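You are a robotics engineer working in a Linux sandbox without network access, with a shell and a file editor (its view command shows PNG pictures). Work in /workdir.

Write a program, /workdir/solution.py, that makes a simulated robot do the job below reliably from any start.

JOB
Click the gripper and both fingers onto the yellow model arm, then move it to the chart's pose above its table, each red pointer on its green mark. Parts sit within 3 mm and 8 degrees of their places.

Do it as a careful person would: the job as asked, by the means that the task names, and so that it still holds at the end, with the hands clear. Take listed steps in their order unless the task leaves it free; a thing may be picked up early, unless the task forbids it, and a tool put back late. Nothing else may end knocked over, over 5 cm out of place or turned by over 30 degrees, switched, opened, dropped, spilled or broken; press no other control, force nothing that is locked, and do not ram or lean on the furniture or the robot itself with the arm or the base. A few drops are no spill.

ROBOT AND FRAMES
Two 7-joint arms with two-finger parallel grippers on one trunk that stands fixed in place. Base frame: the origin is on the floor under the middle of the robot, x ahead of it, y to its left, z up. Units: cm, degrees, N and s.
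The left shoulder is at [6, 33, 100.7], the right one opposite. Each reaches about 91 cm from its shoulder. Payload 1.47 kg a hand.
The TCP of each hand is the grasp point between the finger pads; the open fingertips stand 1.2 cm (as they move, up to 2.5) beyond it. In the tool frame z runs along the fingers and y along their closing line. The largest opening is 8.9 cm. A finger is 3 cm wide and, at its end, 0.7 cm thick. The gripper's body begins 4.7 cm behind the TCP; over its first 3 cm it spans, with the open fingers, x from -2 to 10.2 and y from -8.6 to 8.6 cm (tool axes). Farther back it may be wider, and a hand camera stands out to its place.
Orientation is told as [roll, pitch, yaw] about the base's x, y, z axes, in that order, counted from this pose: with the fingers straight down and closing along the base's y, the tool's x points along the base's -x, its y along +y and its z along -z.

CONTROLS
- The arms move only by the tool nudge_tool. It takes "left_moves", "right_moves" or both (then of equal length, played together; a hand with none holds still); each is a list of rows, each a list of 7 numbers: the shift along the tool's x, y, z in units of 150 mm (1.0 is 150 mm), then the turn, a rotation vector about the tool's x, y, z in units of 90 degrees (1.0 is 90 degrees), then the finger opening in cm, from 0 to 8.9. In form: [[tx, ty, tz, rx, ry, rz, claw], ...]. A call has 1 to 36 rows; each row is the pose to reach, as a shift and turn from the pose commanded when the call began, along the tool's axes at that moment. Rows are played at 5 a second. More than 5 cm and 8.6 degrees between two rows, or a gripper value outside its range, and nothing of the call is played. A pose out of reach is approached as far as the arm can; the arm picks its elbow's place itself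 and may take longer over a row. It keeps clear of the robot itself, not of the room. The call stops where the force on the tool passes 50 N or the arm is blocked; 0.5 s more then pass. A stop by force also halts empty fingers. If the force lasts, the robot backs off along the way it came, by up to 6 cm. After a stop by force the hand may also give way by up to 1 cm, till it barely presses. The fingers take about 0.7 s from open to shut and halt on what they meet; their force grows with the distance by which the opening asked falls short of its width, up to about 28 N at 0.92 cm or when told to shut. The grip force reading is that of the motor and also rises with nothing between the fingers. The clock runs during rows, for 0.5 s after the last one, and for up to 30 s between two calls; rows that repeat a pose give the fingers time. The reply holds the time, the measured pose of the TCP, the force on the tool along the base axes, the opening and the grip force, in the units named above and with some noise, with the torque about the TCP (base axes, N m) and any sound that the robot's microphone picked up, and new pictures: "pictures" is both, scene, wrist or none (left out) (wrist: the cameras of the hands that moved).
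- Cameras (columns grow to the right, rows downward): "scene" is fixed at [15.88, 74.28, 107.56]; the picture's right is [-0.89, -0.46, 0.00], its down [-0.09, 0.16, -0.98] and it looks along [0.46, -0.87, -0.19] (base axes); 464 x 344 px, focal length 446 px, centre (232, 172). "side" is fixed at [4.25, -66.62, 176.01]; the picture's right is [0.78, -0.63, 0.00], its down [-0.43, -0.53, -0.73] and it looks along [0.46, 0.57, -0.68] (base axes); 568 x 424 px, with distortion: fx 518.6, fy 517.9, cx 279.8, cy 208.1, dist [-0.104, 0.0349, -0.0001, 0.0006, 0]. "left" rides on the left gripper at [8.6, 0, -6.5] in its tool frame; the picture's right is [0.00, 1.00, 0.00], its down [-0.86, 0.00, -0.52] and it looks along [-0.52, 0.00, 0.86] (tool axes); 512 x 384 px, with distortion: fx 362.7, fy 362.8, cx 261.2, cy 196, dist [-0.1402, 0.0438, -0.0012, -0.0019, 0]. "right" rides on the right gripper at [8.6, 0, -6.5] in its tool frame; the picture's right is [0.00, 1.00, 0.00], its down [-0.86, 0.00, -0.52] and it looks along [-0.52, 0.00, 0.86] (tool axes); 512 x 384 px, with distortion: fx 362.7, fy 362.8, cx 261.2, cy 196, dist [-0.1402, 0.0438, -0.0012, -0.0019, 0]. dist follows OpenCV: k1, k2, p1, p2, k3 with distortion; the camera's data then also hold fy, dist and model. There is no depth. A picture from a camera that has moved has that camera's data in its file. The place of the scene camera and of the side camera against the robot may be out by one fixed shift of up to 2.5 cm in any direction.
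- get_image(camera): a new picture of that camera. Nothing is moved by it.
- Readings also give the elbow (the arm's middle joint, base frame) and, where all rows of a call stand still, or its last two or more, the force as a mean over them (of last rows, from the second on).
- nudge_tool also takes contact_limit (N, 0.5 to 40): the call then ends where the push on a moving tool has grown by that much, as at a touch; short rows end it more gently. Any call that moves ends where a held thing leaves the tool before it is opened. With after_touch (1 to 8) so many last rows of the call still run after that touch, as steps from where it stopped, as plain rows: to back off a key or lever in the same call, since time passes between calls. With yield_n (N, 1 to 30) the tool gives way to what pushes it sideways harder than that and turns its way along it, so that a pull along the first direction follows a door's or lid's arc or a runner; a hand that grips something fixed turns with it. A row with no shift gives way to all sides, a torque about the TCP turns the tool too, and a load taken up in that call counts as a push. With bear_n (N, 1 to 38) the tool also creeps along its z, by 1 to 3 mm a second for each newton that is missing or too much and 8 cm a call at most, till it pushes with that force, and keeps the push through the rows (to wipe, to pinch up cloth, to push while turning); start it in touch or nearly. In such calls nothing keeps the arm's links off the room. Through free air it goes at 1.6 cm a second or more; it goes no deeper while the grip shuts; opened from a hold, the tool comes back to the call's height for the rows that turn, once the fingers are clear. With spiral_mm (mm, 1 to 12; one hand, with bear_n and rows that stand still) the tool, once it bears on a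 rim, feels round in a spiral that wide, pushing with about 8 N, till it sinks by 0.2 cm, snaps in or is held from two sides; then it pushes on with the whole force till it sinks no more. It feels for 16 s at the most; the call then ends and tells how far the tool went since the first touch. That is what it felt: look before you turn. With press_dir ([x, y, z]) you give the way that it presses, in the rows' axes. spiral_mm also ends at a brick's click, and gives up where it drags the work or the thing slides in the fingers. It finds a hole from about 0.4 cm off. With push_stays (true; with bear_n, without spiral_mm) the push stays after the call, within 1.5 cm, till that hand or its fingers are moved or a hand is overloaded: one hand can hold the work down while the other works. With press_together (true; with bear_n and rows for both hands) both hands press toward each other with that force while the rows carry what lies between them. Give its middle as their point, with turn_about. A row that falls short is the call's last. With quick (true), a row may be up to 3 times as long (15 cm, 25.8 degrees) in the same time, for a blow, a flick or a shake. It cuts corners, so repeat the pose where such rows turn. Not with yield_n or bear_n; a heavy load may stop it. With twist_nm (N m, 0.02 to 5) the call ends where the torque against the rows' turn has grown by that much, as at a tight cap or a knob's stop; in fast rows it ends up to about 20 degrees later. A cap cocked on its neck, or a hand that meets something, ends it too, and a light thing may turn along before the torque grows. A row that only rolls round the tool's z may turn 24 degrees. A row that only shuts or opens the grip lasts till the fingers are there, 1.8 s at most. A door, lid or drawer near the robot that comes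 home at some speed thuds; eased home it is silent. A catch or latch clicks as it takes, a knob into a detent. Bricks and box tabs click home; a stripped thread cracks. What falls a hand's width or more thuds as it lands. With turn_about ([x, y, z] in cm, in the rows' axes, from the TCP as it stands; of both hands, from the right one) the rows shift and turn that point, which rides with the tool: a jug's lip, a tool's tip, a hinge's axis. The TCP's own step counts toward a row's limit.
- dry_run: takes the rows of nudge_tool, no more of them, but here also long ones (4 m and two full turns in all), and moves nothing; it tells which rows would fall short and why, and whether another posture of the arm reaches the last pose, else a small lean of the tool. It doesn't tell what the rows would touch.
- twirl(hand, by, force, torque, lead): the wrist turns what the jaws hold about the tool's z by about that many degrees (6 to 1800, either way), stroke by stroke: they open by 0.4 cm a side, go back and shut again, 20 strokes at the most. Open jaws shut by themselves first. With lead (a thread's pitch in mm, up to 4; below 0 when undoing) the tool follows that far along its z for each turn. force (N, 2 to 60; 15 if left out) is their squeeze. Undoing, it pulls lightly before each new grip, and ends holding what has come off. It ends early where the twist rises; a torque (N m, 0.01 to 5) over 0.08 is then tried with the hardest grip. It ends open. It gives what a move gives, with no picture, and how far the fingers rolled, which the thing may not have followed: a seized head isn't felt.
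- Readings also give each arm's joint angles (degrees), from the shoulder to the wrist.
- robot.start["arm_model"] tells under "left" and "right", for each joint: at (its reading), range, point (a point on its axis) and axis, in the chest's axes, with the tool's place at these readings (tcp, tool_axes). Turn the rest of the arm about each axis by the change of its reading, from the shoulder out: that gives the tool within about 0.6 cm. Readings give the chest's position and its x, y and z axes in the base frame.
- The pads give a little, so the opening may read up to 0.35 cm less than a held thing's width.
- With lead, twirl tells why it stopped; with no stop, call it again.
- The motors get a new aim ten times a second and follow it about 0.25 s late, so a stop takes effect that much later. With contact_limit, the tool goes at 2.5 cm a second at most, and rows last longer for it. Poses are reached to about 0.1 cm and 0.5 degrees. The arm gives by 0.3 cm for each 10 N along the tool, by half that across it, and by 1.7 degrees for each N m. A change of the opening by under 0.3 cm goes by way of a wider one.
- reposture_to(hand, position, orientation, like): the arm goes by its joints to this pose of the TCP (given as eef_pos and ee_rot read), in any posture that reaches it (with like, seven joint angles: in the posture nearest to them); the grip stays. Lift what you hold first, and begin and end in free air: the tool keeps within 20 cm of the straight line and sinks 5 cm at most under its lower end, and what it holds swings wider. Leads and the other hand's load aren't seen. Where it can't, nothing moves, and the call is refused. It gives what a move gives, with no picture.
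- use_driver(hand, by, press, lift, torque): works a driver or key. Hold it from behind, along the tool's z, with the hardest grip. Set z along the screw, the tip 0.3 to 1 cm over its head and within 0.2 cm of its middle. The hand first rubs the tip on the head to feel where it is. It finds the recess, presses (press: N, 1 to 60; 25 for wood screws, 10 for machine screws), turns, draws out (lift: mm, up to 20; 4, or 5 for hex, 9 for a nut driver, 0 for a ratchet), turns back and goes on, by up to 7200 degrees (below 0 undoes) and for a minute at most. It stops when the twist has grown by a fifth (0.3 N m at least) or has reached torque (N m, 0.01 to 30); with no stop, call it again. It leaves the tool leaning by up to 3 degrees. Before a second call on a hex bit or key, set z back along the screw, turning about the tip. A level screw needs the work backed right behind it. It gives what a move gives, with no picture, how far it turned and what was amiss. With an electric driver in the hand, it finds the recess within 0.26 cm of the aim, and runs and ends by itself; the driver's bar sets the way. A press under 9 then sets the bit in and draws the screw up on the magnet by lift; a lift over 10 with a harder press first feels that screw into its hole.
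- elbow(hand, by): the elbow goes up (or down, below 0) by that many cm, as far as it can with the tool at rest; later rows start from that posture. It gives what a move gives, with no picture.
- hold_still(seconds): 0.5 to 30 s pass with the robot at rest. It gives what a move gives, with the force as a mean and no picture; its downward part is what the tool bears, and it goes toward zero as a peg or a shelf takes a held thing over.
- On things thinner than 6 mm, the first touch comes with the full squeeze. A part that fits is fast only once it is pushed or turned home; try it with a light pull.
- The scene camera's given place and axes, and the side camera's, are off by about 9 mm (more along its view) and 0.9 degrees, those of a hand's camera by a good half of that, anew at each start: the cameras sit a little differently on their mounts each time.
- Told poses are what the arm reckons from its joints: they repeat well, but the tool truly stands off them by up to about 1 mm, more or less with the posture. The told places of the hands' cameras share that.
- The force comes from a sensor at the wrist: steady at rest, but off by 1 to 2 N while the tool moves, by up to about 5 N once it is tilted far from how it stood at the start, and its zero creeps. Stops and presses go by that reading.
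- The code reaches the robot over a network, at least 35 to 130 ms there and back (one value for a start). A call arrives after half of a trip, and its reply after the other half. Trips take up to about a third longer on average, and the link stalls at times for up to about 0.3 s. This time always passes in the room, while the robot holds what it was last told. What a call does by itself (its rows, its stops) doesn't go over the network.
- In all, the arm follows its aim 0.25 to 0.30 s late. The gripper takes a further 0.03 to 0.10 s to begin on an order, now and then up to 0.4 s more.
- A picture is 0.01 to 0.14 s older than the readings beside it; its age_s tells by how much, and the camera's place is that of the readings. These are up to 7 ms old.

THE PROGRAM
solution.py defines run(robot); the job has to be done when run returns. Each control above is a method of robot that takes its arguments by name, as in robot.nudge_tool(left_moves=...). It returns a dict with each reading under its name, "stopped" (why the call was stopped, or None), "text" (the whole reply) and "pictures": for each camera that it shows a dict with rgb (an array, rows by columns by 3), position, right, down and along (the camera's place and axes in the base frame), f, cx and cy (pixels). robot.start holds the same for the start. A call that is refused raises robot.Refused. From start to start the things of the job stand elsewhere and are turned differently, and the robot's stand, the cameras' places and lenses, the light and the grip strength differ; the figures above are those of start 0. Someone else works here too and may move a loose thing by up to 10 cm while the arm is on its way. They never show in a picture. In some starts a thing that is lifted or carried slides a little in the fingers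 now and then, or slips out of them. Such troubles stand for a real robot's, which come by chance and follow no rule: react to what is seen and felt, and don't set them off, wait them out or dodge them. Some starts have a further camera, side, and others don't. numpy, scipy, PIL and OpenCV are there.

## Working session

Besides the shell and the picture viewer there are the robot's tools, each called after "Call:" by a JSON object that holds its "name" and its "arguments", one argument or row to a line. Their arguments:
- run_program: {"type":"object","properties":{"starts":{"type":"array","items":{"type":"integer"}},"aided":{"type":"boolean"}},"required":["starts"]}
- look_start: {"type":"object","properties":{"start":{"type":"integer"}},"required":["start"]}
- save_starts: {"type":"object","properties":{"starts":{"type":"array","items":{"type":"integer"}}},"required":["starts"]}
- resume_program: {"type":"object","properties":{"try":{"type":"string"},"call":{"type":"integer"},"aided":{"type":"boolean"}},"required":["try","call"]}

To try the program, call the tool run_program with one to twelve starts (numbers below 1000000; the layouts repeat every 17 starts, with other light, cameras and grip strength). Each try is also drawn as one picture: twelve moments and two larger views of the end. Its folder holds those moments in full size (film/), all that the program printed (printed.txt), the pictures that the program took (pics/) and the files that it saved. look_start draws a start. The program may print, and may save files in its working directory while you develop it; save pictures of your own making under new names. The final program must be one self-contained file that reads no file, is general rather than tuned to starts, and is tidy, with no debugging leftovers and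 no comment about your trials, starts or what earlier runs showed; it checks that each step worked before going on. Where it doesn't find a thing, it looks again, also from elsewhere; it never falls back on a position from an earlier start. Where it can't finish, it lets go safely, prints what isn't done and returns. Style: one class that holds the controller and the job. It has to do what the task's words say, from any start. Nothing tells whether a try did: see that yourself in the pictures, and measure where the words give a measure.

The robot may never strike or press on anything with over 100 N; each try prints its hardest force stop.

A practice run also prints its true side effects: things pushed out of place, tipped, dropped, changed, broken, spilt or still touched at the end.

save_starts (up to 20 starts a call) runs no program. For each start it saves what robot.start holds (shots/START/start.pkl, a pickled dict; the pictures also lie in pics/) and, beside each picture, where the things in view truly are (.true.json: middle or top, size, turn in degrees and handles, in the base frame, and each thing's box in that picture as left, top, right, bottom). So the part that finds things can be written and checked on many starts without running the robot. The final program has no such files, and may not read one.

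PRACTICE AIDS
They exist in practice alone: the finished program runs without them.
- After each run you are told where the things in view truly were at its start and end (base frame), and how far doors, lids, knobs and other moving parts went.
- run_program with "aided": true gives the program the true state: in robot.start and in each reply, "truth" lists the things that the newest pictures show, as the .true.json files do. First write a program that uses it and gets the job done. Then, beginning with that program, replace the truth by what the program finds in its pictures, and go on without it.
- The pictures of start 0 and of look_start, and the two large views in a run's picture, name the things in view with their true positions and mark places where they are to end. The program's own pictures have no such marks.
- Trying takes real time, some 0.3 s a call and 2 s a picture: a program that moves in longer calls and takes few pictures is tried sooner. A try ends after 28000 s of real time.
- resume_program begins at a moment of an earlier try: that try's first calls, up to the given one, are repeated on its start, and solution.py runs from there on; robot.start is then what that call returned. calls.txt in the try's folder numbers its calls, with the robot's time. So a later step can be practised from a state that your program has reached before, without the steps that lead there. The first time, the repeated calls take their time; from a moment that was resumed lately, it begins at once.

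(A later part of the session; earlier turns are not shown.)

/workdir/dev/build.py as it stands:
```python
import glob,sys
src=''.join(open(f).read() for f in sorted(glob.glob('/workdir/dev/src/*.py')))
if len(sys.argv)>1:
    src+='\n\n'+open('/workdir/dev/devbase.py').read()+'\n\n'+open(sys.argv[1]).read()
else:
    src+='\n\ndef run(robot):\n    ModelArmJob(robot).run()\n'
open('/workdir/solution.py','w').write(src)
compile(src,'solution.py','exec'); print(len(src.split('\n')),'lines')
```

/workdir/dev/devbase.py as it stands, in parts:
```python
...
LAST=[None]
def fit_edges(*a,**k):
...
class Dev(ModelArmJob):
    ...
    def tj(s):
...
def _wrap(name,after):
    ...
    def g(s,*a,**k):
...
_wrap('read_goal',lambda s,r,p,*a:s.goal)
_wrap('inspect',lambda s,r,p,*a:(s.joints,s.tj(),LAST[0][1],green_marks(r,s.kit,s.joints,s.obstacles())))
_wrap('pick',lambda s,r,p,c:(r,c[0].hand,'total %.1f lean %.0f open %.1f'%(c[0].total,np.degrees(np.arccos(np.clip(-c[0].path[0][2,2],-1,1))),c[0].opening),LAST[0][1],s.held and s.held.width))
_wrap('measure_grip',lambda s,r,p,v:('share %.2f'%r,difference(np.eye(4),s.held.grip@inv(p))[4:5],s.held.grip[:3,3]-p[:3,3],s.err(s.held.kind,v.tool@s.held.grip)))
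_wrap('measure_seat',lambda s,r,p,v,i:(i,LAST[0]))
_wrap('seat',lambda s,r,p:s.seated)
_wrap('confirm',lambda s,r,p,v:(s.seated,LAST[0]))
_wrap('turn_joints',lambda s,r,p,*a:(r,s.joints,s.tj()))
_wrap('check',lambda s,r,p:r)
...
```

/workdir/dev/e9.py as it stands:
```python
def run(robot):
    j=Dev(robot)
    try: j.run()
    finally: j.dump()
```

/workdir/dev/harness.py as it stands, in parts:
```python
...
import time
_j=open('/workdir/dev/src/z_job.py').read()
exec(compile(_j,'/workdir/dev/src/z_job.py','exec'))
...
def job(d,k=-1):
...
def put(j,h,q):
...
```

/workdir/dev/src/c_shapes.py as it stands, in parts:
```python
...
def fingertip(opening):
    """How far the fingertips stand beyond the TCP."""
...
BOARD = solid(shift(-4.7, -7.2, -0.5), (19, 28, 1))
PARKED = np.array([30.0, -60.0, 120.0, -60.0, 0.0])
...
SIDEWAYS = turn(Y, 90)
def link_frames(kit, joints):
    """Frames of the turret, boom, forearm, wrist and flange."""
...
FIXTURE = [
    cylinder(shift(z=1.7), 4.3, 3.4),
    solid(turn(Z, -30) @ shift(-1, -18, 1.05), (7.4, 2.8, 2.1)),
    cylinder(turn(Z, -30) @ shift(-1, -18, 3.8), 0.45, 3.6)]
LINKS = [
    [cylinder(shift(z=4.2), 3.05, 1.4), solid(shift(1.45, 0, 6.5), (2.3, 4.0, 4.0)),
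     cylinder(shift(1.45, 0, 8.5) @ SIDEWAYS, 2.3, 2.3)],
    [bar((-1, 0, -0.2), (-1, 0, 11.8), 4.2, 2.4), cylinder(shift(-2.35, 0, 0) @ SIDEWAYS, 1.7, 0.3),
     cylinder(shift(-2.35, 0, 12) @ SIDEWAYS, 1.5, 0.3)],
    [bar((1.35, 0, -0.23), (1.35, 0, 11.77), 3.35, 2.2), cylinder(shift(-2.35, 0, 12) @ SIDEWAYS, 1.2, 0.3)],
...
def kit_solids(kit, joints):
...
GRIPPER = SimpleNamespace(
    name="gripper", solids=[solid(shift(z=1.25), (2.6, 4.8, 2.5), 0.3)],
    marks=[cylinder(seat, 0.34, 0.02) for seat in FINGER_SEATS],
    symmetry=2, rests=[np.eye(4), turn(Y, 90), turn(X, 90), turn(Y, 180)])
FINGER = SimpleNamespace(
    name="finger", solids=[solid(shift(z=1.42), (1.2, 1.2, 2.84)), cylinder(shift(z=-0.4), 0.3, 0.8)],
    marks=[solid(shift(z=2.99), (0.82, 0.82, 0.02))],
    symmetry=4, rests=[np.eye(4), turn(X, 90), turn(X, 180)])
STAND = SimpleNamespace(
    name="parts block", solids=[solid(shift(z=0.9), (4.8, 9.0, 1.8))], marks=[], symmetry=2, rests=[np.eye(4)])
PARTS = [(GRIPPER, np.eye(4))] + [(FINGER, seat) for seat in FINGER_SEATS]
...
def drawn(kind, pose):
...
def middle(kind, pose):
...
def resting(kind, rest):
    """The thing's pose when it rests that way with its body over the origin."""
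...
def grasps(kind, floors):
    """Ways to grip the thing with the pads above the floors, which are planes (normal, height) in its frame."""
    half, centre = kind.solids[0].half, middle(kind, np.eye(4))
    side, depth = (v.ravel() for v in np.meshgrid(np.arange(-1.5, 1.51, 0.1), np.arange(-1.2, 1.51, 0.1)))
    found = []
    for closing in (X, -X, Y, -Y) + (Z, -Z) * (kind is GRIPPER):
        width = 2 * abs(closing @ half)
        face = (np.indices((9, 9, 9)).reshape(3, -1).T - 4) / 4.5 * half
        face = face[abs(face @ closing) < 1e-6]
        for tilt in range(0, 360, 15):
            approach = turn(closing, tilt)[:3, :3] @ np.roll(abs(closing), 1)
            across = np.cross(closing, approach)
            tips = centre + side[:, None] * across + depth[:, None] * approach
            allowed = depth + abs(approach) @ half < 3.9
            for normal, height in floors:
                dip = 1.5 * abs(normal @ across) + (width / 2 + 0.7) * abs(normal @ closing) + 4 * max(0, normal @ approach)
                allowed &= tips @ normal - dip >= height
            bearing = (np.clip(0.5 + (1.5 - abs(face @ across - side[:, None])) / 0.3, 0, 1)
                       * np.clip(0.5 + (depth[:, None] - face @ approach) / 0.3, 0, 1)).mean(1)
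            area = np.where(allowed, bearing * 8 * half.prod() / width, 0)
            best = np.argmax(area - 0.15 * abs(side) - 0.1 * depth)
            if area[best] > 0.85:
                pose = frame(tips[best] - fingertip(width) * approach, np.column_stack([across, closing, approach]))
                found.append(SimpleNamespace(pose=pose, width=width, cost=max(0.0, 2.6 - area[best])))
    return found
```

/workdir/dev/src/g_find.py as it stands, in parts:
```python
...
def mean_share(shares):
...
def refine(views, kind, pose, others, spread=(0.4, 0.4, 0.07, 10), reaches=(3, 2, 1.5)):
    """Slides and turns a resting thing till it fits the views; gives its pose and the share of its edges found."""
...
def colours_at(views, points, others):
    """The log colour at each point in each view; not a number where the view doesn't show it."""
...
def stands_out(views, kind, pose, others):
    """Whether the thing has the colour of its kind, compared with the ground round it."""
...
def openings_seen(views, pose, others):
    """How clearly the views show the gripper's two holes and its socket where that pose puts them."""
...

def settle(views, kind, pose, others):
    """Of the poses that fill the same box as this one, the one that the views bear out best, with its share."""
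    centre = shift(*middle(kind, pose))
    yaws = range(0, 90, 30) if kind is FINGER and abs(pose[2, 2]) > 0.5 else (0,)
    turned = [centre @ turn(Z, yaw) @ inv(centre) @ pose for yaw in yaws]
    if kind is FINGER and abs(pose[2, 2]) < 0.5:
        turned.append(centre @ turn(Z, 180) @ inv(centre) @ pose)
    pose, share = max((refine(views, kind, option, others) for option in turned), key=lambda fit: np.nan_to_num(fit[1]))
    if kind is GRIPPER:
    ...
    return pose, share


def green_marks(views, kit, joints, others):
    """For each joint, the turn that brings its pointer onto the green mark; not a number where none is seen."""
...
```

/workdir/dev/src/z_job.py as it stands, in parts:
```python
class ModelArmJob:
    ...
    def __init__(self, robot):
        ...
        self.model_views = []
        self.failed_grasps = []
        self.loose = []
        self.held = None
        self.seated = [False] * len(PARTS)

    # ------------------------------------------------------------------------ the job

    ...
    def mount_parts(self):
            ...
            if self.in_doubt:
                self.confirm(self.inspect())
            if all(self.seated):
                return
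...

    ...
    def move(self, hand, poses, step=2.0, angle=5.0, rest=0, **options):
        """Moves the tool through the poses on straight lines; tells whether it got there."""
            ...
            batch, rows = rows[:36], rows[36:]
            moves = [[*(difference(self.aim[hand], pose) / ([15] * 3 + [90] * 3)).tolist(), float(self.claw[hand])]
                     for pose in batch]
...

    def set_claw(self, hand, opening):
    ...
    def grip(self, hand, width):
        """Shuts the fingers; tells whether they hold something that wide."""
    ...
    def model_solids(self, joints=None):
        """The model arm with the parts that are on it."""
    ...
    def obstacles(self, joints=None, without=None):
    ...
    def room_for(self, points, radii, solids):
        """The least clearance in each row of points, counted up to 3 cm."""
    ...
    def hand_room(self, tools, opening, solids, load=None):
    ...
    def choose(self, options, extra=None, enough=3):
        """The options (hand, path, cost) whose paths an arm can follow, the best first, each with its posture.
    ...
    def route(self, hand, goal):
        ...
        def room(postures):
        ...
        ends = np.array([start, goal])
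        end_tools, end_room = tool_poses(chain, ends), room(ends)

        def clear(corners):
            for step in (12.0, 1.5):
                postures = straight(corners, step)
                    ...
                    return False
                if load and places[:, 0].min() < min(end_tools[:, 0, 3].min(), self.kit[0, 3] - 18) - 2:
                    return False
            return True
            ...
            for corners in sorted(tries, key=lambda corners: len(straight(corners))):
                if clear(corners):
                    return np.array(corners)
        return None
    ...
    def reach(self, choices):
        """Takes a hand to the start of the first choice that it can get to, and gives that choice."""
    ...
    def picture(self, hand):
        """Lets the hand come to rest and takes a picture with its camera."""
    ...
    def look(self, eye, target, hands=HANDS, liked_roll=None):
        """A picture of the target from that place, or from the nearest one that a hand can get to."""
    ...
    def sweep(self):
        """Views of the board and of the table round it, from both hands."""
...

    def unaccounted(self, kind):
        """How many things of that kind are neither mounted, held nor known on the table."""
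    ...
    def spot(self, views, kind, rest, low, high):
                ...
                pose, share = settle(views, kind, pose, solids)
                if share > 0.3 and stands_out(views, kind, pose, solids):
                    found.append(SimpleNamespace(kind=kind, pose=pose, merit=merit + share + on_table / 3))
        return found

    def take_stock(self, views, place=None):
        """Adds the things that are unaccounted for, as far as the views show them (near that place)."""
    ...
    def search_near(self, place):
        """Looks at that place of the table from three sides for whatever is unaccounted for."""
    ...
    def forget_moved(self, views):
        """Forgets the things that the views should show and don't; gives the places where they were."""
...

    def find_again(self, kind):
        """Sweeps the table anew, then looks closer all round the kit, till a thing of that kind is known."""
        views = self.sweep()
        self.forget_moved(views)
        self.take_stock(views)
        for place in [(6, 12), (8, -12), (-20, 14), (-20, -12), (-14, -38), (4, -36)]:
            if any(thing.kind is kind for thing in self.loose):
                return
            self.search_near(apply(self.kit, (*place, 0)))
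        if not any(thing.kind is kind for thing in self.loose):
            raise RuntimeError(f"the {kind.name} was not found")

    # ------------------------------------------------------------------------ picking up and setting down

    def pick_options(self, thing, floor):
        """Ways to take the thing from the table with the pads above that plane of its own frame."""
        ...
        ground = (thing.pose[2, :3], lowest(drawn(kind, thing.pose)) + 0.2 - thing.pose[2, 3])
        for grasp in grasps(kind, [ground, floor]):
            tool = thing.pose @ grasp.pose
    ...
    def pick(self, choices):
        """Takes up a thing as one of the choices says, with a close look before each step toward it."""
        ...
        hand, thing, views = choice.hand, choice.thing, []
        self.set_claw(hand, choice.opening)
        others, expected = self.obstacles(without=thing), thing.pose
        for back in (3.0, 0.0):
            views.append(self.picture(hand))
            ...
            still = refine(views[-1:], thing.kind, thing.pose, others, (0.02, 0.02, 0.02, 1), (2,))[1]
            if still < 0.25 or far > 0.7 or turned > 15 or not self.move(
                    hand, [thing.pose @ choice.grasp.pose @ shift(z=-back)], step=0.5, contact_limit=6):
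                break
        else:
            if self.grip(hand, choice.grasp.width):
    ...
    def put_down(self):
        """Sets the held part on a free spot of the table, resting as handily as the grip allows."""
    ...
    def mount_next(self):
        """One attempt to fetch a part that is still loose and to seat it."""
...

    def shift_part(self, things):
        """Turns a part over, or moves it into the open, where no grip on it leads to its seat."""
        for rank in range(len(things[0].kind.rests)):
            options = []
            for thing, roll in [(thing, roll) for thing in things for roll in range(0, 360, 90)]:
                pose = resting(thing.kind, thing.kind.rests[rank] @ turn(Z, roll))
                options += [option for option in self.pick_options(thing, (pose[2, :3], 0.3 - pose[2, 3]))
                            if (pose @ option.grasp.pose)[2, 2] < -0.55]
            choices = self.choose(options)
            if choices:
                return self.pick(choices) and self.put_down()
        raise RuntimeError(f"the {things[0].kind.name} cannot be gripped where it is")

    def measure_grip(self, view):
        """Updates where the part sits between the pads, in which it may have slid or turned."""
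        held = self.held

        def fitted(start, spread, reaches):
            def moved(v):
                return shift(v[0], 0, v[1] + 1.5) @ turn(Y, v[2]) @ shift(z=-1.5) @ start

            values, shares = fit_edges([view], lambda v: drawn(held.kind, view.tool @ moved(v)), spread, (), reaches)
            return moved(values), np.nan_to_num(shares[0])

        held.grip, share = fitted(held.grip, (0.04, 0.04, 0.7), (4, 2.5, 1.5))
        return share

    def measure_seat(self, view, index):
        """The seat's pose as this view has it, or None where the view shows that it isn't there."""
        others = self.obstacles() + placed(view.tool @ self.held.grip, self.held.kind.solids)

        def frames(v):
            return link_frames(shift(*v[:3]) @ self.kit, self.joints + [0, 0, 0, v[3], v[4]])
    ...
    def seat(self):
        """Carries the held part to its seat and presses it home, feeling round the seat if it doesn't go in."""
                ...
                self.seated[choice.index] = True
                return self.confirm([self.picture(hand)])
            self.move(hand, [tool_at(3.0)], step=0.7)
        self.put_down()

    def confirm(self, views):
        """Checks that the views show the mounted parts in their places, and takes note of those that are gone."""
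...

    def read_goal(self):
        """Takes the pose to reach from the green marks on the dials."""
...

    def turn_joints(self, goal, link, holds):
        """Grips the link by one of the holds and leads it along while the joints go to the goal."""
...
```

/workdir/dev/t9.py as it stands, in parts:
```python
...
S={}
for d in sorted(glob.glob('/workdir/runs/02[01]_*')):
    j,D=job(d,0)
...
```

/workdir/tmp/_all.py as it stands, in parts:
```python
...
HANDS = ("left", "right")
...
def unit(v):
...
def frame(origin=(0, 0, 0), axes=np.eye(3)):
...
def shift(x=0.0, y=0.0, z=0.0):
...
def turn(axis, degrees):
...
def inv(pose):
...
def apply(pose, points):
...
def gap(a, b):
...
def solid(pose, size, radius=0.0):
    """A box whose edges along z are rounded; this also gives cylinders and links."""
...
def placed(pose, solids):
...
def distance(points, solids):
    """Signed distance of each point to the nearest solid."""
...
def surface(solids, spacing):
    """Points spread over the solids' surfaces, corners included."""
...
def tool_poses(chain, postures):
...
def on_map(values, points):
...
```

```bash
cd /workdir/dev; cp -r src /workdir/tmp/src_021; python3 - <<'E'
import re
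def sub(f,a,b):
    s=open('src/'+f).read(); assert s.count(a)==1,(f,a,s.count(a)); open('src/'+f,'w').write(s.replace(a,b))
def between(f,a,b,new):
    s=open('src/'+f).read(); i=s.index(a); k=s.index(b,i) if b else len(s); open('src/'+f,'w').write(s[:i]+new+s[k:])

# ---- finding
between('g_find.py','def settle(','def green_marks','''def peg_seen(views, pose, others):
    """How much a lying finger's peg, where that pose puts it, differs in colour from what is on both sides of it."""
    across = np.array([-0.6, -0.5, -0.2, -0.1, 0, 0.1, 0.2, 0.5, 0.6])[:, None] * unit(np.cross(Z, pose[:3, 2]))
    points = apply(pose, [(0, 0, -depth) for depth in (0.35, 0.5, 0.65)])[:, None] + across
    rows = colours_at(views, points.reshape(-1, 3), others + placed(pose, FINGER.solids[:1])).reshape(-1, len(across), 3)
    contrasts = [np.linalg.norm(rows[:, 2:-2] - side.mean(1, keepdims=True), axis=2).mean(1) for side in (rows[:, :2], rows[:, -2:])]
    return np.nan_to_num(mean_share(np.minimum(*contrasts)), nan=0.2)


def settle(views, kind, pose, others):
    """Of the poses that fill the same box as this one, the one that the views bear out best, with its share."""
    centre = shift(*middle(kind, pose))
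    lying = kind is FINGER and abs(pose[2, 2]) < 0.5
    yaws = (0, 180) if lying else (0, 30, 60) if kind is FINGER else (0,)
    fits = [refine(views, kind, centre @ turn(Z, yaw) @ inv(centre) @ pose, others) for yaw in yaws]
    pose, share = max(fits, key=lambda fit: peg_seen(views, fit[0], others) if lying else np.nan_to_num(fit[1]))
    if kind is GRIPPER:
        body = kind.solids[0].pose
        rolled = [pose @ body @ turn(Y, roll) @ inv(body) for roll in range(0, 360, 90)]
        pose, share = refine(views, kind, max(rolled, key=lambda option: openings_seen(views, option, others)), others)
    return pose, share


''')

# ---- grasps: end-on grip of a finger; holds on the model's links
sub('c_shapes.py','''    half, centre = kind.solids[0].half, middle(kind, np.eye(4))
    side, depth''','''    side, depth''')
sub('c_shapes.py','''    for closing in (X, -X, Y, -Y) + (Z, -Z) * (kind is GRIPPER):
        width''','''    for closing in (X, -X, Y, -Y, Z, -Z):
        body = FINGER_LENGTHWISE if kind is FINGER and closing[2] else kind.solids[0]
        half, centre = body.half, body.pose[:3, 3]
        width''')
sub('c_shapes.py','''STAND = Simple''','''FINGER_LENGTHWISE = solid(shift(z=1.1), (1.1, 1.1, 3.8))
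STAND = Simple''')
open('src/c_shapes.py','a').write('''

def link_holds(link):
    """Ways to grip the model's forearm (2), the housing of its wrist (3) or the gripper on its flange (4)."""
    if link == 2:
        return [SimpleNamespace(pose=shift(1.35, 0, 7.5) @ turn(X, 90 + lean) @ turn(Z, spin) @ shift(z=0.3 - fingertip(2.2)),
                                width=2.2, cost=abs(lean) / 30) for spin in (-90, 90) for lean in (0, -25, 25)]
    if link == 3:
        return [SimpleNamespace(pose=turn(X, roll) @ SIDEWAYS @ turn(Z, spin) @ turn(Y, lean)
                                @ shift(z=-0.1 - fingertip(3.0) - 1.5 * abs(np.sin(np.radians(lean)))),
                                width=3.0, cost=abs(roll) / 15 + abs(lean) / 10)
                for spin in (0, 180) for roll in (0, -15, 15) for lean in (0, -20, 20)]
    return [SimpleNamespace(pose=hold.pose, width=hold.width, cost=hold.cost + 1 + hold.pose[2, 2])
            for hold in grasps(GRIPPER, [(Z, 0.5)]) if hold.width < 3]
''')

J='z_job.py'
sub(J,'''        self.failed_grasps = []
''','''        self.failed_grasps = []
        self.mirages = []
        self.vain_searches = 0
''')
sub(J,'''                self.confirm(self.inspect())
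''','''                self.inspect()
''')
sub(J,'''        def clear(corners):
''','''        def clear(corners, spread=0):
            """Whether the way keeps its distances, and keeps a load well over the table."""
''')
sub(J,'''                if load and places[:, 0].min() < min(end_tools[:, 0, 3].min(), self.kit[0, 3] - 18) - 2:
''','''                if load and places[:, 0].min() < nearest - 2 - min(spread / 2, max(0, nearest - self.kit[0, 3] + 18)):
''')
sub(J,'''        end_tools, end_room = tool_poses(chain, ends), room(ends)
''','''        end_tools, end_room = tool_poses(chain, ends), room(ends)
        nearest = end_tools[:, 0, 3].min()
''')
sub(J,'''                if clear(corners):
                    return np''','''                if clear(corners, spread):
                    return np''')
sub(J,'''                if share > 0.3 and stands_out(views, kind, pose, solids):
                    found.append(SimpleNamespace(kind=kind, pose=pose, merit=merit + share + on_table / 3))
''','''                merit += share + on_table / 3 - sum(0.25 for place in self.mirages if gap(place, pose)[0] < 1)
                if share > 0.3 and merit > 0.85 and stands_out(views, kind, pose, solids):
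                    found.append(SimpleNamespace(kind=kind, pose=pose, merit=merit))
''')
between(J,'    def find_again(','    # ------','''    def find_again(self, kind):
        """Sweeps the table anew, then looks closer all round the kit; tells whether a thing of that kind was found."""
        views = self.sweep()
        self.forget_moved(views)
        self.take_stock(views)
        places = [(6, 12), (8, -12), (-20, 14), (-20, -12), (-14, -38), (4, -36)]
        while places and not self.known(kind):
            self.search_near(apply(self.kit, (*places.pop(0), 0)))
        return bool(self.known(kind))

''')
sub(J,'''    def unaccounted(self, kind):''','''    def known(self, kind):
        return [thing for thing in self.loose if thing.kind is kind]

    def unaccounted(self, kind):''')
sub(J,'''        if not any(thing.kind is kind for thing in self.loose):
            self.find_again(kind)
        things, costs = [thing for thing in self.loose if thing.kind is kind], {}
''','''        if not self.known(kind) and not self.find_again(kind):
            self.in_doubt, self.vain_searches = True, self.vain_searches + 1
            if self.vain_searches > 1:
                raise RuntimeError(f"the {kind.name} was not found")
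            return
        things, costs = self.known(kind), {}
''')
sub(J,'''            if still < 0.25 or far > 0.7 or turned > 15 or not self.move(
                    hand, [thing.pose @ choice.grasp.pose @ shift(z=-back)], step=0.5, contact_limit=6):
                break
''','''            if still < 0.25 or far > 0.7 or turned > 15:
                self.mirages.append(expected)
                break
            if not self.move(hand, [thing.pose @ choice.grasp.pose @ shift(z=-back)], step=0.5, contact_limit=6):
                break
''')
sub(J,'''            self.set_claw(hand, choice.opening)
        self.move(hand, [choice.path[0]], step=1.0)
''','''            self.mirages += [expected] * (self.width(hand) < 0.5)
            self.set_claw(hand, choice.opening)
        self.move(hand, [choice.path[0]], step=1.0)
''')
between(J,'    def measure_grip(','    def measure_seat','''    def measure_grip(self, view):
        """Updates where the part sits between the pads, in which it may have slid down or turned."""
        held, down = self.held, -view.tool[2, :3] * (X + Z)

        def slid(grip, step, degrees):
            centre = shift(*middle(held.kind, grip))
            return shift(*step) @ centre @ turn(Y, degrees) @ inv(centre) @ grip

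        def fitted(start, spread):
            values, shares = fit_edges([view], lambda v: drawn(held.kind, view.tool @ slid(start, v[:3], v[3])),
                                       spread, (), (4, 2.5, 1.5))
            return np.nan_to_num(shares[0]), slid(start, values[:3], values[3])

        share, near = fitted(held.grip, (0.04, 0.04, 0.04, 0.7))
        better, far = max((fitted(slid(held.grip, way * down, degrees), (0.1, 0.04, 0.1, 3))
                           for way in np.arange(0.1, 1.3, 0.2) for degrees in (-10, 0, 10)), key=lambda fit: fit[0])
        held.grip = far if better > share + 0.13 else near

''')
sub(J,'''                return self.confirm([self.picture(hand)])
''','''                self.in_doubt |= (self.parts_seen([self.picture(hand)])[self.seated] < 0.35).any()
                return
''')
between(J,'    def confirm(','    def read_goal','''    # ------------------------------------------------------------------------ measuring and posing the model arm

    def parts_seen(self, views):
        """For each part, the share of its edges that the views show at its seat."""
        model, every = kit_solids(self.kit, self.joints), set(range(len(PARTS)))

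        def flange(v):
            return shift(*v[:3]) @ link_frames(self.kit, self.joints)[4] @ turn(Z, v[3])

        def parts(pose, indices):
            return [s for index in indices for s in drawn(PARTS[index][0], pose @ PARTS[index][1])]

        head = flange(fit_edges(views, lambda v: placed(flange(v), LINKS[4][:1]) + parts(flange(v), np.flatnonzero(self.seated)),
                                (0.1, 0.1, 0.07, 1.5), model[:-2], (10, 6, 4, 2.5, 1.5))[0])
        return np.array([mean_share(fit_edges(views, lambda v: parts(head @ shift(*v), [index]), (0.04,) * 3,
                                              model[:-1] + parts(head, every - {index}), (3, 2, 1.5))[1]) for index in every])

    def measure_joints(self, views):
        """Fits the model arm's joints to the views, trying each one far and wide where there is doubt."""
        def fitted(joints, first=0, reaches=(6, 4, 2.5, 1.5, 1.5)):
            skipped = len(FIXTURE) + sum(map(len, LINKS[:first]))
            values, shares = fit_edges(views, lambda v: self.model_solids(joints + v)[skipped:],
                                       np.where(np.arange(5) < first, 0.3, (3, 3, 3, 5, 5)), self.model_solids(joints)[:skipped], reaches)
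            return joints + values, np.nan_to_num(mean_share(shares))

        joints, share = fitted(self.joints)
        if self.in_doubt or share < 0.45:
            for link in range(4 + self.seated[0]):
                fits = [(*fitted(joints + turned * np.eye(5)[link], link, (4, 2)), turned) for turned in range(-42, 43, 7)]
                joints = max(fits, key=lambda fit: fit[1] - 0.02 * bool(fit[2]))[0]
            joints, share = fitted(joints)
        if share < 0.3:
            raise RuntimeError("the model arm is not seen where it should be")
        self.joints = joints

    def inspect(self, number=2):
        """Views the model arm from its dials' side, measures its joints and sees which parts are on it."""
        turret, views = link_frames(self.kit, self.joints)[0], []
        centre = apply(inv(turret), np.mean([link_frames(self.kit, self.joints)[k][:3, 3] for k in (1, 2, 4)], axis=0))
        for side in [(-26, 12, 16), (-27, -10, 13), (-18, 20, 22), (-20, 0, 26)]:
            views += self.look(apply(turret, centre + side), apply(turret, centre)) if len(views) < number else []
        for _ in range(2):
            self.measure_joints(views)
            before, shares = self.seated, self.parts_seen(views)
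            there = (shares > 0.5) | (before & ~(shares < 0.3))
            self.seated = (there & there[0]).tolist()
            if self.seated == before:
                break
        self.model_views, self.in_doubt = views, False
        return views

''')
between(J,'    def turn_joints(',None,'''    def turn_joints(self, goal, link):
        """Grips that link and leads it along while the joints go to the goal; tells whether there was a way to."""
        start, options = self.joints, []
        steps = [start + (goal - start) * share for share in np.linspace(0, 1, int(np.abs(goal - start).max() / 4) + 2)]
        heads = np.array([apply(link_frames(self.kit, joints)[4], [(0, 0, 0), (0, 0, 4)]) for joints in steps])
        if self.room_for(heads, 3.0, []).min() < 0:
            return False
        for hold in link_holds(link):
            tools = [link_frames(self.kit, joints)[link] @ hold.pose for joints in steps]
            way_in, way_out = ([tool @ shift(z=-back) for back in (4, 2.5, 1.2, 0)] for tool in (tools[0], tools[-1]))
            rooms = [self.hand_room(way, hold.width + 2, self.obstacles(joints)).min()
                     for way, joints in ((way_in, start), (way_out, goal))]
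            rooms += [self.hand_room([tool], hold.width + 1, self.obstacles(joints))[0]
                      for tool, joints in list(zip(tools, steps))[::4]]
            if min(rooms) > 0.25:
                options += [SimpleNamespace(hand=hand, path=[way_in[0], *tools[::3], tools[-1], way_out[0]], cost=hold.cost,
                                            tools=tools, width=hold.width) for hand in HANDS]
        choice = self.reach(self.choose(options))
        if not choice:
            return False
        hand = choice.hand
        self.set_claw(hand, choice.width + 2)
        if self.move(hand, choice.tools[:1], step=0.5, contact_limit=6) and self.grip(hand, choice.width):
            self.move(hand, choice.tools[1:], rest=2, contact_limit=25)
            self.joints = steps[int(np.argmin([sum(np.divide(gap(tool, self.tool(hand)), (1, 5))) for tool in choice.tools]))]
        self.set_claw(hand, choice.width + 2)
        self.move(hand, [self.aim[hand] @ shift(z=-4)], step=1.0)
        return True

    def pose_arm(self, goal):
        """Twists the flange by the gripper, then leads the other four joints by the wrist's housing.

        Where no hand can follow the wrist all the way round, the turret is swung the rest of it by the forearm.
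        """
        for _ in range(3):
            if abs(goal[4] - self.joints[4]) > 3 and self.seated[0]:
                self.turn_joints(np.r_[self.joints[:4], goal[4]], 4)
            if np.abs(goal - self.joints)[1:4].max() > 3:
                for turret in np.linspace(goal[0], PARKED[0], 3):
                    if self.turn_joints(np.r_[turret, goal[1:4], self.joints[4]], 3):
                        break
            if abs(goal[0] - self.joints[0]) > 3 >= np.abs(goal - self.joints)[1:4].max():
                self.turn_joints(np.r_[goal[0], self.joints[1:]], 2)
            self.inspect()
            if np.abs(goal - self.joints)[:4 + self.seated[0]].max() <= 3:
                return

    def check(self):
        """Whether the latest views show all parts in place and every pointer on its mark."""
        turns = green_marks(self.model_views, self.kit, self.joints, self.obstacles())
        if not np.isfinite(turns).all():
            turns = green_marks(self.inspect(4), self.kit, self.joints, self.obstacles())
        return all(self.seated) and np.abs(self.goal - self.joints).max() <= 4 and not (np.abs(turns) > 12).any()
''')
s=open('devbase.py').read()
s=s.replace("""_wrap('confirm',lambda s,r,p,v:(s.seated,LAST[0]))""","""_wrap('parts_seen',lambda s,r,p,v:(s.seated,r))""")
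s=s.replace("""('share %.2f'%r,difference""","""(difference""").replace("(s.joints,s.tj(),LAST[0][1],green","(s.joints,s.tj(),green")
s=s.replace("_wrap('turn_joints',lambda s,r,p,*a:(r,s.joints,s.tj()))","_wrap('turn_joints',lambda s,r,p,*a:(r,a[1],s.joints,s.tj()))")
open('devbase.py','w').write(s)
E
sed -n '/^def grasps/,/return found/p' src/c_shapes.py
```

```text
def grasps(kind, floors):
    """Ways to grip the thing with the pads above the floors, which are planes (normal, height) in its frame."""
    side, depth = (v.ravel() for v in np.meshgrid(np.arange(-1.5, 1.51, 0.1), np.arange(-1.2, 1.51, 0.1)))
    found = []
    for closing in (X, -X, Y, -Y, Z, -Z):
        body = FINGER_LENGTHWISE if kind is FINGER and closing[2] else kind.solids[0]
        half, centre = body.half, body.pose[:3, 3]
        width = 2 * abs(closing @ half)
        face = (np.indices((9, 9, 9)).reshape(3, -1).T - 4) / 4.5 * half
        face = face[abs(face @ closing) < 1e-6]
        for tilt in range(0, 360, 15):
            approach = turn(closing, tilt)[:3, :3] @ np.roll(abs(closing), 1)
            across = np.cross(closing, approach)
            tips = centre + side[:, None] * across + depth[:, None] * approach
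            allowed = depth + abs(approach) @ half < 3.9
            for normal, height in floors:
                dip = 1.5 * abs(normal @ across) + (width / 2 + 0.7) * abs(normal @ closing) + 4 * max(0, normal @ approach)
                allowed &= tips @ normal - dip >= height
            bearing = (np.clip(0.5 + (1.5 - abs(face @ across - side[:, None])) / 0.3, 0, 1)
                       * np.clip(0.5 + (depth[:, None] - face @ approach) / 0.3, 0, 1)).mean(1)
            area = np.where(allowed, bearing * 8 * half.prod() / width, 0)
            best = np.argmax(area - 0.15 * abs(side) - 0.1 * depth)
            if area[best] > 0.85:
                pose = frame(tips[best] - fingertip(width) * approach, np.column_stack([across, closing, approach]))
                found.append(SimpleNamespace(pose=pose, width=width, cost=max(0.0, 2.6 - area[best])))
    return found
```

```bash
cd /workdir/dev; cat > ed.py <<'E'
def sub(f,a,b):
    f='/workdir/dev/src/'+f; s=open(f).read(); assert s.count(a)==1,(f,a,s.count(a)); open(f,'w').write(s.replace(a,b))
def between(f,a,b,new):
    f='/workdir/dev/src/'+f; s=open(f).read(); i=s.index(a); k=s.index(b,i) if b else len(s); open(f,'w').write(s[:i]+new+s[k:])
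J='z_job.py'
E
python3 - <<'E'
from ed import *
sub('c_shapes.py','''def grasps(kind, floors):
    """Ways to grip the thing with the pads above the floors, which are planes (normal, height) in its frame."""
    side, depth = (v.ravel() for v in np.meshgrid(np.arange(-1.5, 1.51, 0.1), np.arange(-1.2, 1.51, 0.1)))
''','''def grasps(kind, floors, aside=None):
    """Ways to grip the thing with the pads above the floors, which are planes (normal, height) in its frame.

    With aside, the pads are set off from the thing's middle by that much, for a grip at their edge.
    """
    side, depth = (v.ravel() for v in np.meshgrid(aside or np.arange(-1.5, 1.51, 0.1), np.arange(-1.2, 1.51, 0.1)))
''')
sub('c_shapes.py','if area[best] > 0.85:','if area[best] > (0.55 if aside else 0.85):')
sub(J,'def pick_options(self, thing, floor):','def pick_options(self, thing, floor, aside=None):')
sub(J,'grasps(kind, [ground, floor]):','grasps(kind, [ground, floor], aside):')
between(J,'    def shift_part','    def measure_grip','''    def shift_part(self, things):
        """Turns a part over, or moves it into the open, where no grip on it leads to its seat."""
        kind = things[0].kind
        for rest, aside in [(rest, aside) for aside in (None, -1.25, 1.25) for rest in kind.rests]:
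            options = []
            for thing, roll in [(thing, roll) for thing in things for roll in range(0, 360, 90)]:
                pose = resting(kind, rest @ turn(Z, roll))
                options += [option for option in self.pick_options(thing, (pose[2, :3], 0.3 - pose[2, 3]), aside)
                            if (pose @ option.grasp.pose)[2, 2] < -0.55]
            choices = self.choose(options)
            if choices:
                return self.pick(choices) and self.put_down()
        raise RuntimeError(f"the {kind.name} cannot be gripped where it is")

''')
E
cat > t10.py <<'E'
from harness import *
# offline: which resting places of a dropped part can be gripped
rng=np.random.default_rng(int(sys.argv[1])); bad=[]; n=0
class Got(Exception): pass
runs=sorted(glob.glob('/workdir/runs/02[01]_*')); t0=time.time()
while time.time()-t0<500:
    d=runs[rng.integers(len(runs))]; j,D=job(d,11)
    for h in HANDS: put(j,h,j.parking[h])
    stand=[t for t in j.loose if t.kind is STAND]
    for _ in range(6):
        kind=FINGER if rng.random()<0.67 else GRIPPER
        j.seated=[kind is FINGER,kind is FINGER and rng.random()<0.5,False]; j.loose=list(stand)
        while True:
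            xy=rng.uniform([-22,-30],[10,16]); rest=kind.rests[1] if kind is FINGER else kind.rests[rng.choice([0,1,1,1,2,3])]
            on=distance(np.array([[*xy,-0.5]]),[BOARD])[0]<0
            pose=j.kit@shift(*xy,on-1)@turn(Z,rng.uniform(0,360))@resting(kind,rest)
            c=distance(surface(placed(pose,kind.solids),0.3)+0.02*Z,j.model_solids()+placed(j.kit,[BOARD])+[s for t in stand for s in placed(t.pose,t.kind.solids)]).min()
            if c>0 and on_map(j.heights,pose[:3,3])==0: break
        j.loose.append(SimpleNamespace(kind=kind,pose=pose,merit=1))
        def pk(ch): raise Got(ch)
        j.pick=pk; t=time.time(); n+=1
        try: j.mount_next()
        except Got as g: o=g.args[0][0]; r='ok'
        except RuntimeError as e: r='BAD'; bad.append((d[-7:],kind.name,xy,pose[:3,2],c)); print(bad[-1],'%.0fs'%(time.time()-t),flush=True)
print(n,len(bad))
E
(OMP_NUM_THREADS=1 python3 t10.py 1 > /workdir/tmp/o1.txt 2>&1 &  OMP_NUM_THREADS=1 python3 t10.py 2 > /workdir/tmp/o2.txt 2>&1; wait); cat /workdir/tmp/o1.txt /workdir/tmp/o2.txt
```

```text
('start21', 'finger', array([-0.13,  6.21]), array([ 0.93, -0.36,  0.  ]), np.float32(0.019996643)) 3s
('_start5', 'gripper', array([7.37, 1.72]), array([0.88, 0.47, 0.  ]), np.float32(0.34243584)) 7s
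('_start9', 'finger', array([-5.06, -1.87]), array([ 0.21, -0.98,  0.  ]), np.float32(0.019996643)) 4s
('start17', 'finger', array([  6.3 , -15.43]), array([ 0.13, -0.99,  0.  ]), np.float32(0.7192116)) 3s
('start25', 'gripper', array([7.57, 0.56]), array([-0.93,  0.36,  0.  ]), np.float32(0.7433615)) 6s
('start25', 'finger', array([ 8.78, -0.27]), array([0.98, 0.18, 0.  ]), np.float32(1.7378063)) 3s
('_start5', 'finger', array([9.73, 3.42]), array([-0.74, -0.68,  0.  ]), np.float32(3.481616)) 4s
('start24', 'finger', array([-10.38,  10.6 ]), array([ 0.96, -0.26,  0.  ]), np.float32(0.9395778)) 3s
('start27', 'finger', array([-5.22,  6.76]), array([-0.63, -0.77,  0.  ]), np.float32(0.020004272)) 4s
('start27', 'finger', array([-8.16, 10.8 ]), array([-0.86, -0.51,  0.  ]), np.float32(0.24518323)) 3s
('start27', 'finger', array([8.27, 7.  ]), array([0.98, 0.22, 0.  ]), np.float32(1.2398598)) 3s
('start18', 'finger', array([ 6.42, -6.87]), array([ 0.47, -0.88,  0.  ]), np.float32(0.31404305)) 3s
('start26', 'finger', array([  3.94, -23.68]), array([0.24, 0.97, 0.  ]), np.float32(0.963418)) 2s
('start26', 'finger', array([  7.47, -18.34]), array([ 0.99, -0.14,  0.  ]), np.float32(0.42821407)) 2s
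('start18', 'finger', array([ 1.37, -6.12]), array([ 0.91, -0.41,  0.  ]), np.float32(0.019996643)) 4s
('_start9', 'finger', array([-7.1, 10.8]), array([-0.86,  0.51,  0.  ]), np.float32(0.3687091)) 3s
('_start9', 'finger', array([-0.41,  6.47]), array([ 0.32, -0.95,  0.  ]), np.float32(0.019996643)) 4s
('start26', 'finger', array([  8.2 , -19.12]), array([0.11, 0.99, 0.  ]), np.float32(2.6532001)) 2s
('start28', 'finger', array([ 3.16, -5.06]), array([-0.77,  0.64,  0.  ]), np.float32(0.019996643)) 3s
('start16', 'finger', array([-6.15,  0.41]), array([-0.51,  0.86,  0.  ]), np.float32(0.019996643)) 4s
('start25', 'gripper', array([7.67, 3.13]), array([0., 0., 1.]), np.float32(0.35897732)) 8s
('start21', 'finger', array([-10.33,  10.48]), array([ 0.84, -0.54,  0.  ]), np.float32(0.4550953)) 3s
('start26', 'finger', array([-15.61, -11.51]), array([ 0.66, -0.76,  0.  ]), np.float32(0.025743484)) 2s
('start22', 'finger', array([ 9.21, -3.53]), array([ 0.69, -0.73,  0.  ]), np.float32(2.669094)) 3s
('start19', 'finger', array([  8.08, -22.96]), array([-0.65, -0.76,  0.  ]), np.float32(3.032786)) 2s
('start19', 'finger', array([-1.77, 12.81]), array([-0.98, -0.18,  0.  ]), np.float32(0.99750996)) 3s
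('start28', 'finger', array([ 9.36, -1.7 ]), array([ 0.97, -0.24,  0.  ]), np.float32(2.3294306)) 3s
('start28', 'finger', array([ 4.4 , -3.32]), array([0.87, 0.49, 0.  ]), np.float32(0.019996643)) 3s
('start27', 'finger', array([ 9.8 , -1.96]), array([-0.5 , -0.86,  0.  ]), np.float32(3.7684374)) 3s
('_start5', 'finger', array([-15.66,  -7.2 ]), array([-0.38, -0.92,  0.  ]), np.float32(0.3249569)) 2s
('start16', 'finger', array([7.05, 1.06]), array([ 0.67, -0.74,  0.  ]), np.float32(0.53906345)) 3s
('start16', 'finger', array([-5.73, 15.02]), array([-0.54,  0.84,  0.  ]), np.float32(0.27930403)) 3s
('start26', 'gripper', array([  9.74, -13.97]), array([-0.94, -0.35,  0.  ]), np.float32(2.9242287)) 4s
('start26', 'finger', array([ 3.67, -5.85]), array([-0.45, -0.9 ,  0.  ]), np.float32(0.020004272)) 3s
('start26', 'finger', array([1.54, 6.34]), array([ 0.75, -0.66,  0.  ]), np.float32(0.020004272)) 3s
('start26', 'finger', array([ 9.57, -3.31]), array([-0.98, -0.18,  0.  ]), np.float32(3.2627687)) 3s
('start26', 'finger', array([-5.63,  1.34]), array([ 0.17, -0.99,  0.  ]), np.float32(0.020004272)) 3s
('start26', 'finger', array([6.67, 6.55]), array([-0.97, -0.23,  0.  ]), np.float32(0.346941)) 3s
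('start19', 'finger', array([6.97, 3.84]), array([-0.1 , -0.99,  0.  ]), np.float32(1.4261389)) 3s
('start22', 'finger', array([-5.59,  4.66]), array([ 0.9 , -0.44,  0.  ]), np.float32(0.019996643)) 4s
('_start9', 'finger', array([-3.22, 11.1 ]), array([-0.15,  0.99,  0.  ]), np.float32(0.20352459)) 3s
('_start9', 'finger', array([-5.06, 10.45]), array([1.  , 0.04, 0.  ]), np.float32(1.3327456)) 3s
('start25', 'finger', array([7.22, 6.99]), array([-0.89, -0.46,  0.  ]), np.float32(0.8905144)) 3s
('start16', 'finger', array([ 6.89, -3.24]), array([ 0.87, -0.49,  0.  ]), np.float32(0.0008277893)) 3s
('start16', 'finger', array([-4.2 ,  5.31]), array([-0.01,  1.  ,  0.  ]), np.float32(0.019996643)) 3s
('start28', 'gripper', array([8.53, 3.61]), array([-0.88,  0.47,  0.  ]), np.float32(1.4900217)) 6s
('start12', 'gripper', array([ 9.74, -6.32]), array([0., 0., 1.]), np.float32(3.0586462)) 7s
('start16', 'finger', array([ -6.99, -12.9 ]), array([1., 0., 0.]), np.float32(0.019996643)) 3s
('start16', 'finger', array([-3.02,  9.97]), array([ 0.53, -0.85,  0.  ]), np.float32(1.6507072)) 3s
522 49
('start26', 'finger', array([ 7.57, -8.34]), array([-0.94,  0.35,  0.  ]), np.float32(1.2350445)) 3s
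('start20', 'finger', array([ 4.54, -7.09]), array([-0.94,  0.35,  0.  ]), np.float32(0.020004272)) 4s
('start17', 'finger', array([ 9.42, -9.49]), array([0.91, 0.42, 0.  ]), np.float32(2.4771252)) 3s
('start17', 'finger', array([5.74, 6.51]), array([ 0.32, -0.95,  0.  ]), np.float32(0.1986707)) 3s
('start25', 'finger', array([ 4.37, -4.85]), array([-0.96, -0.26,  0.  ]), np.float32(0.019996643)) 4s
('start25', 'finger', array([-2.63, 14.51]), array([ 0.27, -0.96,  0.  ]), np.float32(0.5886526)) 3s
('start19', 'finger', array([-3.75,  8.66]), array([ 0.88, -0.48,  0.  ]), np.float32(0.6466532)) 4s
('start23', 'finger', array([-11.28,  10.68]), array([-0.64,  0.77,  0.  ]), np.float32(0.23952699)) 3s
('start22', 'gripper', array([ 9.36, -0.35]), array([-0.84, -0.55,  0.  ]), np.float32(2.1960478)) 6s
('start22', 'finger', array([-6.3 ,  1.17]), array([-0.25,  0.97,  0.  ]), np.float32(0.019996643)) 4s
('start22', 'finger', array([ 9.59, -1.51]), array([ 0.89, -0.46,  0.  ]), np.float32(2.6890745)) 3s
('start24', 'finger', array([8.28, 0.13]), array([0.73, 0.68, 0.  ]), np.float32(1.6564589)) 3s
('start24', 'finger', array([-10.55,   7.83]), array([-0.99,  0.15,  0.  ]), np.float32(0.22554874)) 3s
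('start21', 'finger', array([-7.53, 10.4 ]), array([-0.74,  0.67,  0.  ]), np.float32(0.58762336)) 3s
('start21', 'gripper', array([-4.97,  9.48]), array([-0.61, -0.79,  0.  ]), np.float32(0.8982773)) 8s
('_start9', 'finger', array([ 3.61, -5.98]), array([0.75, 0.66, 0.  ]), np.float32(0.019996643)) 4s
('_start9', 'gripper', array([  7.17, -20.05]), array([ 0.74, -0.67,  0.  ]), np.float32(0.57210445)) 4s
('_start5', 'finger', array([-3.85,  7.94]), array([0.98, 0.21, 0.  ]), np.float32(0.24908638)) 4s
('start19', 'gripper', array([ 9.05, -1.82]), array([0.23, 0.97, 0.  ]), np.float32(1.6276054)) 6s
('start25', 'finger', array([ 5.67, -6.56]), array([ 0.12, -0.99,  0.  ]), np.float32(0.10334873)) 4s
('start12', 'finger', array([  7.89, -21.44]), array([0.7 , 0.71, 0.  ]), np.float32(1.8558868)) 2s
('start12', 'finger', array([7.35, 3.46]), array([-0.99,  0.17,  0.  ]), np.float32(1.0466309)) 3s
('start12', 'finger', array([  8.84, -18.74]), array([-0.58, -0.81,  0.  ]), np.float32(2.7186022)) 2s
('start18', 'gripper', array([-4.87,  6.46]), array([ 0.,  0., -1.]), np.float32(0.02999878)) 8s
('start27', 'finger', array([  6.64, -13.05]), array([-0.59,  0.81,  0.  ]), np.float32(0.51525974)) 3s
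('start26', 'finger', array([  8.02, -23.05]), array([ 0.99, -0.14,  0.  ]), np.float32(1.6343646)) 2s
('start18', 'gripper', array([-4.33,  5.6 ]), array([-0.41, -0.91,  0.  ]), np.float32(0.019996643)) 6s
('start12', 'finger', array([-3.51, 12.7 ]), array([0.08, 1.  , 0.  ]), np.float32(0.11353397)) 3s
('start19', 'finger', array([  7.1 , -28.73]), array([ 0.67, -0.75,  0.  ]), np.float32(5.7610297)) 2s
('start19', 'finger', array([-3.73,  5.45]), array([0.74, 0.67, 0.  ]), np.float32(0.019996643)) 3s
('_start5', 'finger', array([6.47, 6.3 ]), array([-0.41,  0.91,  0.  ]), np.float32(0.72203344)) 3s
('_start5', 'finger', array([-4.65,  6.72]), array([ 1.  , -0.08,  0.  ]), np.float32(0.020004272)) 4s
('start16', 'finger', array([-4.77,  1.42]), array([-0.32, -0.95,  0.  ]), np.float32(0.019996643)) 4s
('_start9', 'finger', array([5.54, 7.9 ]), array([ 0.91, -0.42,  0.  ]), np.float32(0.71201277)) 4s
('start16', 'finger', array([-4.05, 10.53]), array([ 0.97, -0.25,  0.  ]), np.float32(1.10191)) 3s
('_start5', 'finger', array([-1.17,  5.81]), array([-0.93,  0.36,  0.  ]), np.float32(0.020004272)) 3s
('start26', 'finger', array([-8.66, 11.34]), array([0.98, 0.18, 0.  ]), np.float32(0.27635455)) 3s
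('start19', 'finger', array([-14.97,  13.59]), array([0.66, 0.75, 0.  ]), np.float32(0.30359268)) 2s
('start23', 'finger', array([-2.83,  5.49]), array([0.37, 0.93, 0.  ]), np.float32(0.020004272)) 3s
('_start9', 'finger', array([ 9.6 , -5.16]), array([0.82, 0.58, 0.  ]), np.float32(2.8043222)) 3s
('_start9', 'finger', array([-7.26,  9.68]), array([-0.35,  0.94,  0.  ]), np.float32(0.6956425)) 3s
('start20', 'finger', array([-10.06,  10.99]), array([-1.  ,  0.02,  0.  ]), np.float32(0.8018744)) 3s
('start24', 'finger', array([-6.41, -0.8 ]), array([ 0.51, -0.86,  0.  ]), np.float32(0.019996643)) 4s
('start18', 'gripper', array([-6.53,  4.32]), array([0.73, 0.69, 0.  ]), np.float32(0.019996643)) 7s
('start18', 'finger', array([-2.13,  9.72]), array([ 0.99, -0.1 ,  0.  ]), np.float32(2.0865252)) 3s
('start12', 'gripper', array([ 8.82, -8.01]), array([ 0.,  0., -1.]), np.float32(1.5709419)) 6s
('start12', 'finger', array([  7.29, -16.13]), array([ 0.7 , -0.71,  0.  ]), np.float32(0.71646595)) 2s
('start18', 'finger', array([-5.14,  5.38]), array([ 0.74, -0.67,  0.  ]), np.float32(0.019996643)) 3s
('_start9', 'gripper', array([-3.65,  9.2 ]), array([ 0., -0., -1.]), np.float32(0.4332428)) 7s
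('start23', 'finger', array([  7.12, -28.61]), array([ 0.37, -0.93,  0.  ]), np.float32(5.527393)) 2s
462 50
```

```bash
cd /workdir/dev; python3 build.py e9.py; cat > summ.py <<'E'
import sys,glob,re
for d in sorted(glob.glob(f'/workdir/runs/{sys.argv[1]}_*'),key=lambda d:int(d.split('start')[-1])):
    L=open(d+'/log.txt').read(); P=open(d+'/printed.txt').read().strip().split('\n')
    c=lambda p:len(re.findall(p,L,re.M))
    print(d.split('/')[-1],'picks %d/%d tries %d drops %d shift %d again %d insp %d noroute %d noview %d refused %d pop %d leant %d turns %d |'%(c(r'^pick.*\(True'),c('^pick'),c('^measure_grip'),c('^recover'),c('^shift_part'),c('^find_again'),c('^inspect'),c('NO ROUTE'),c('NO VIEW'),c('REFUSED'),c('pop'),c('leant'),c('^turn_joints')),' / '.join(p[:60] for p in P if not p.startswith('real')))
E
```

```text
1797 lines
```

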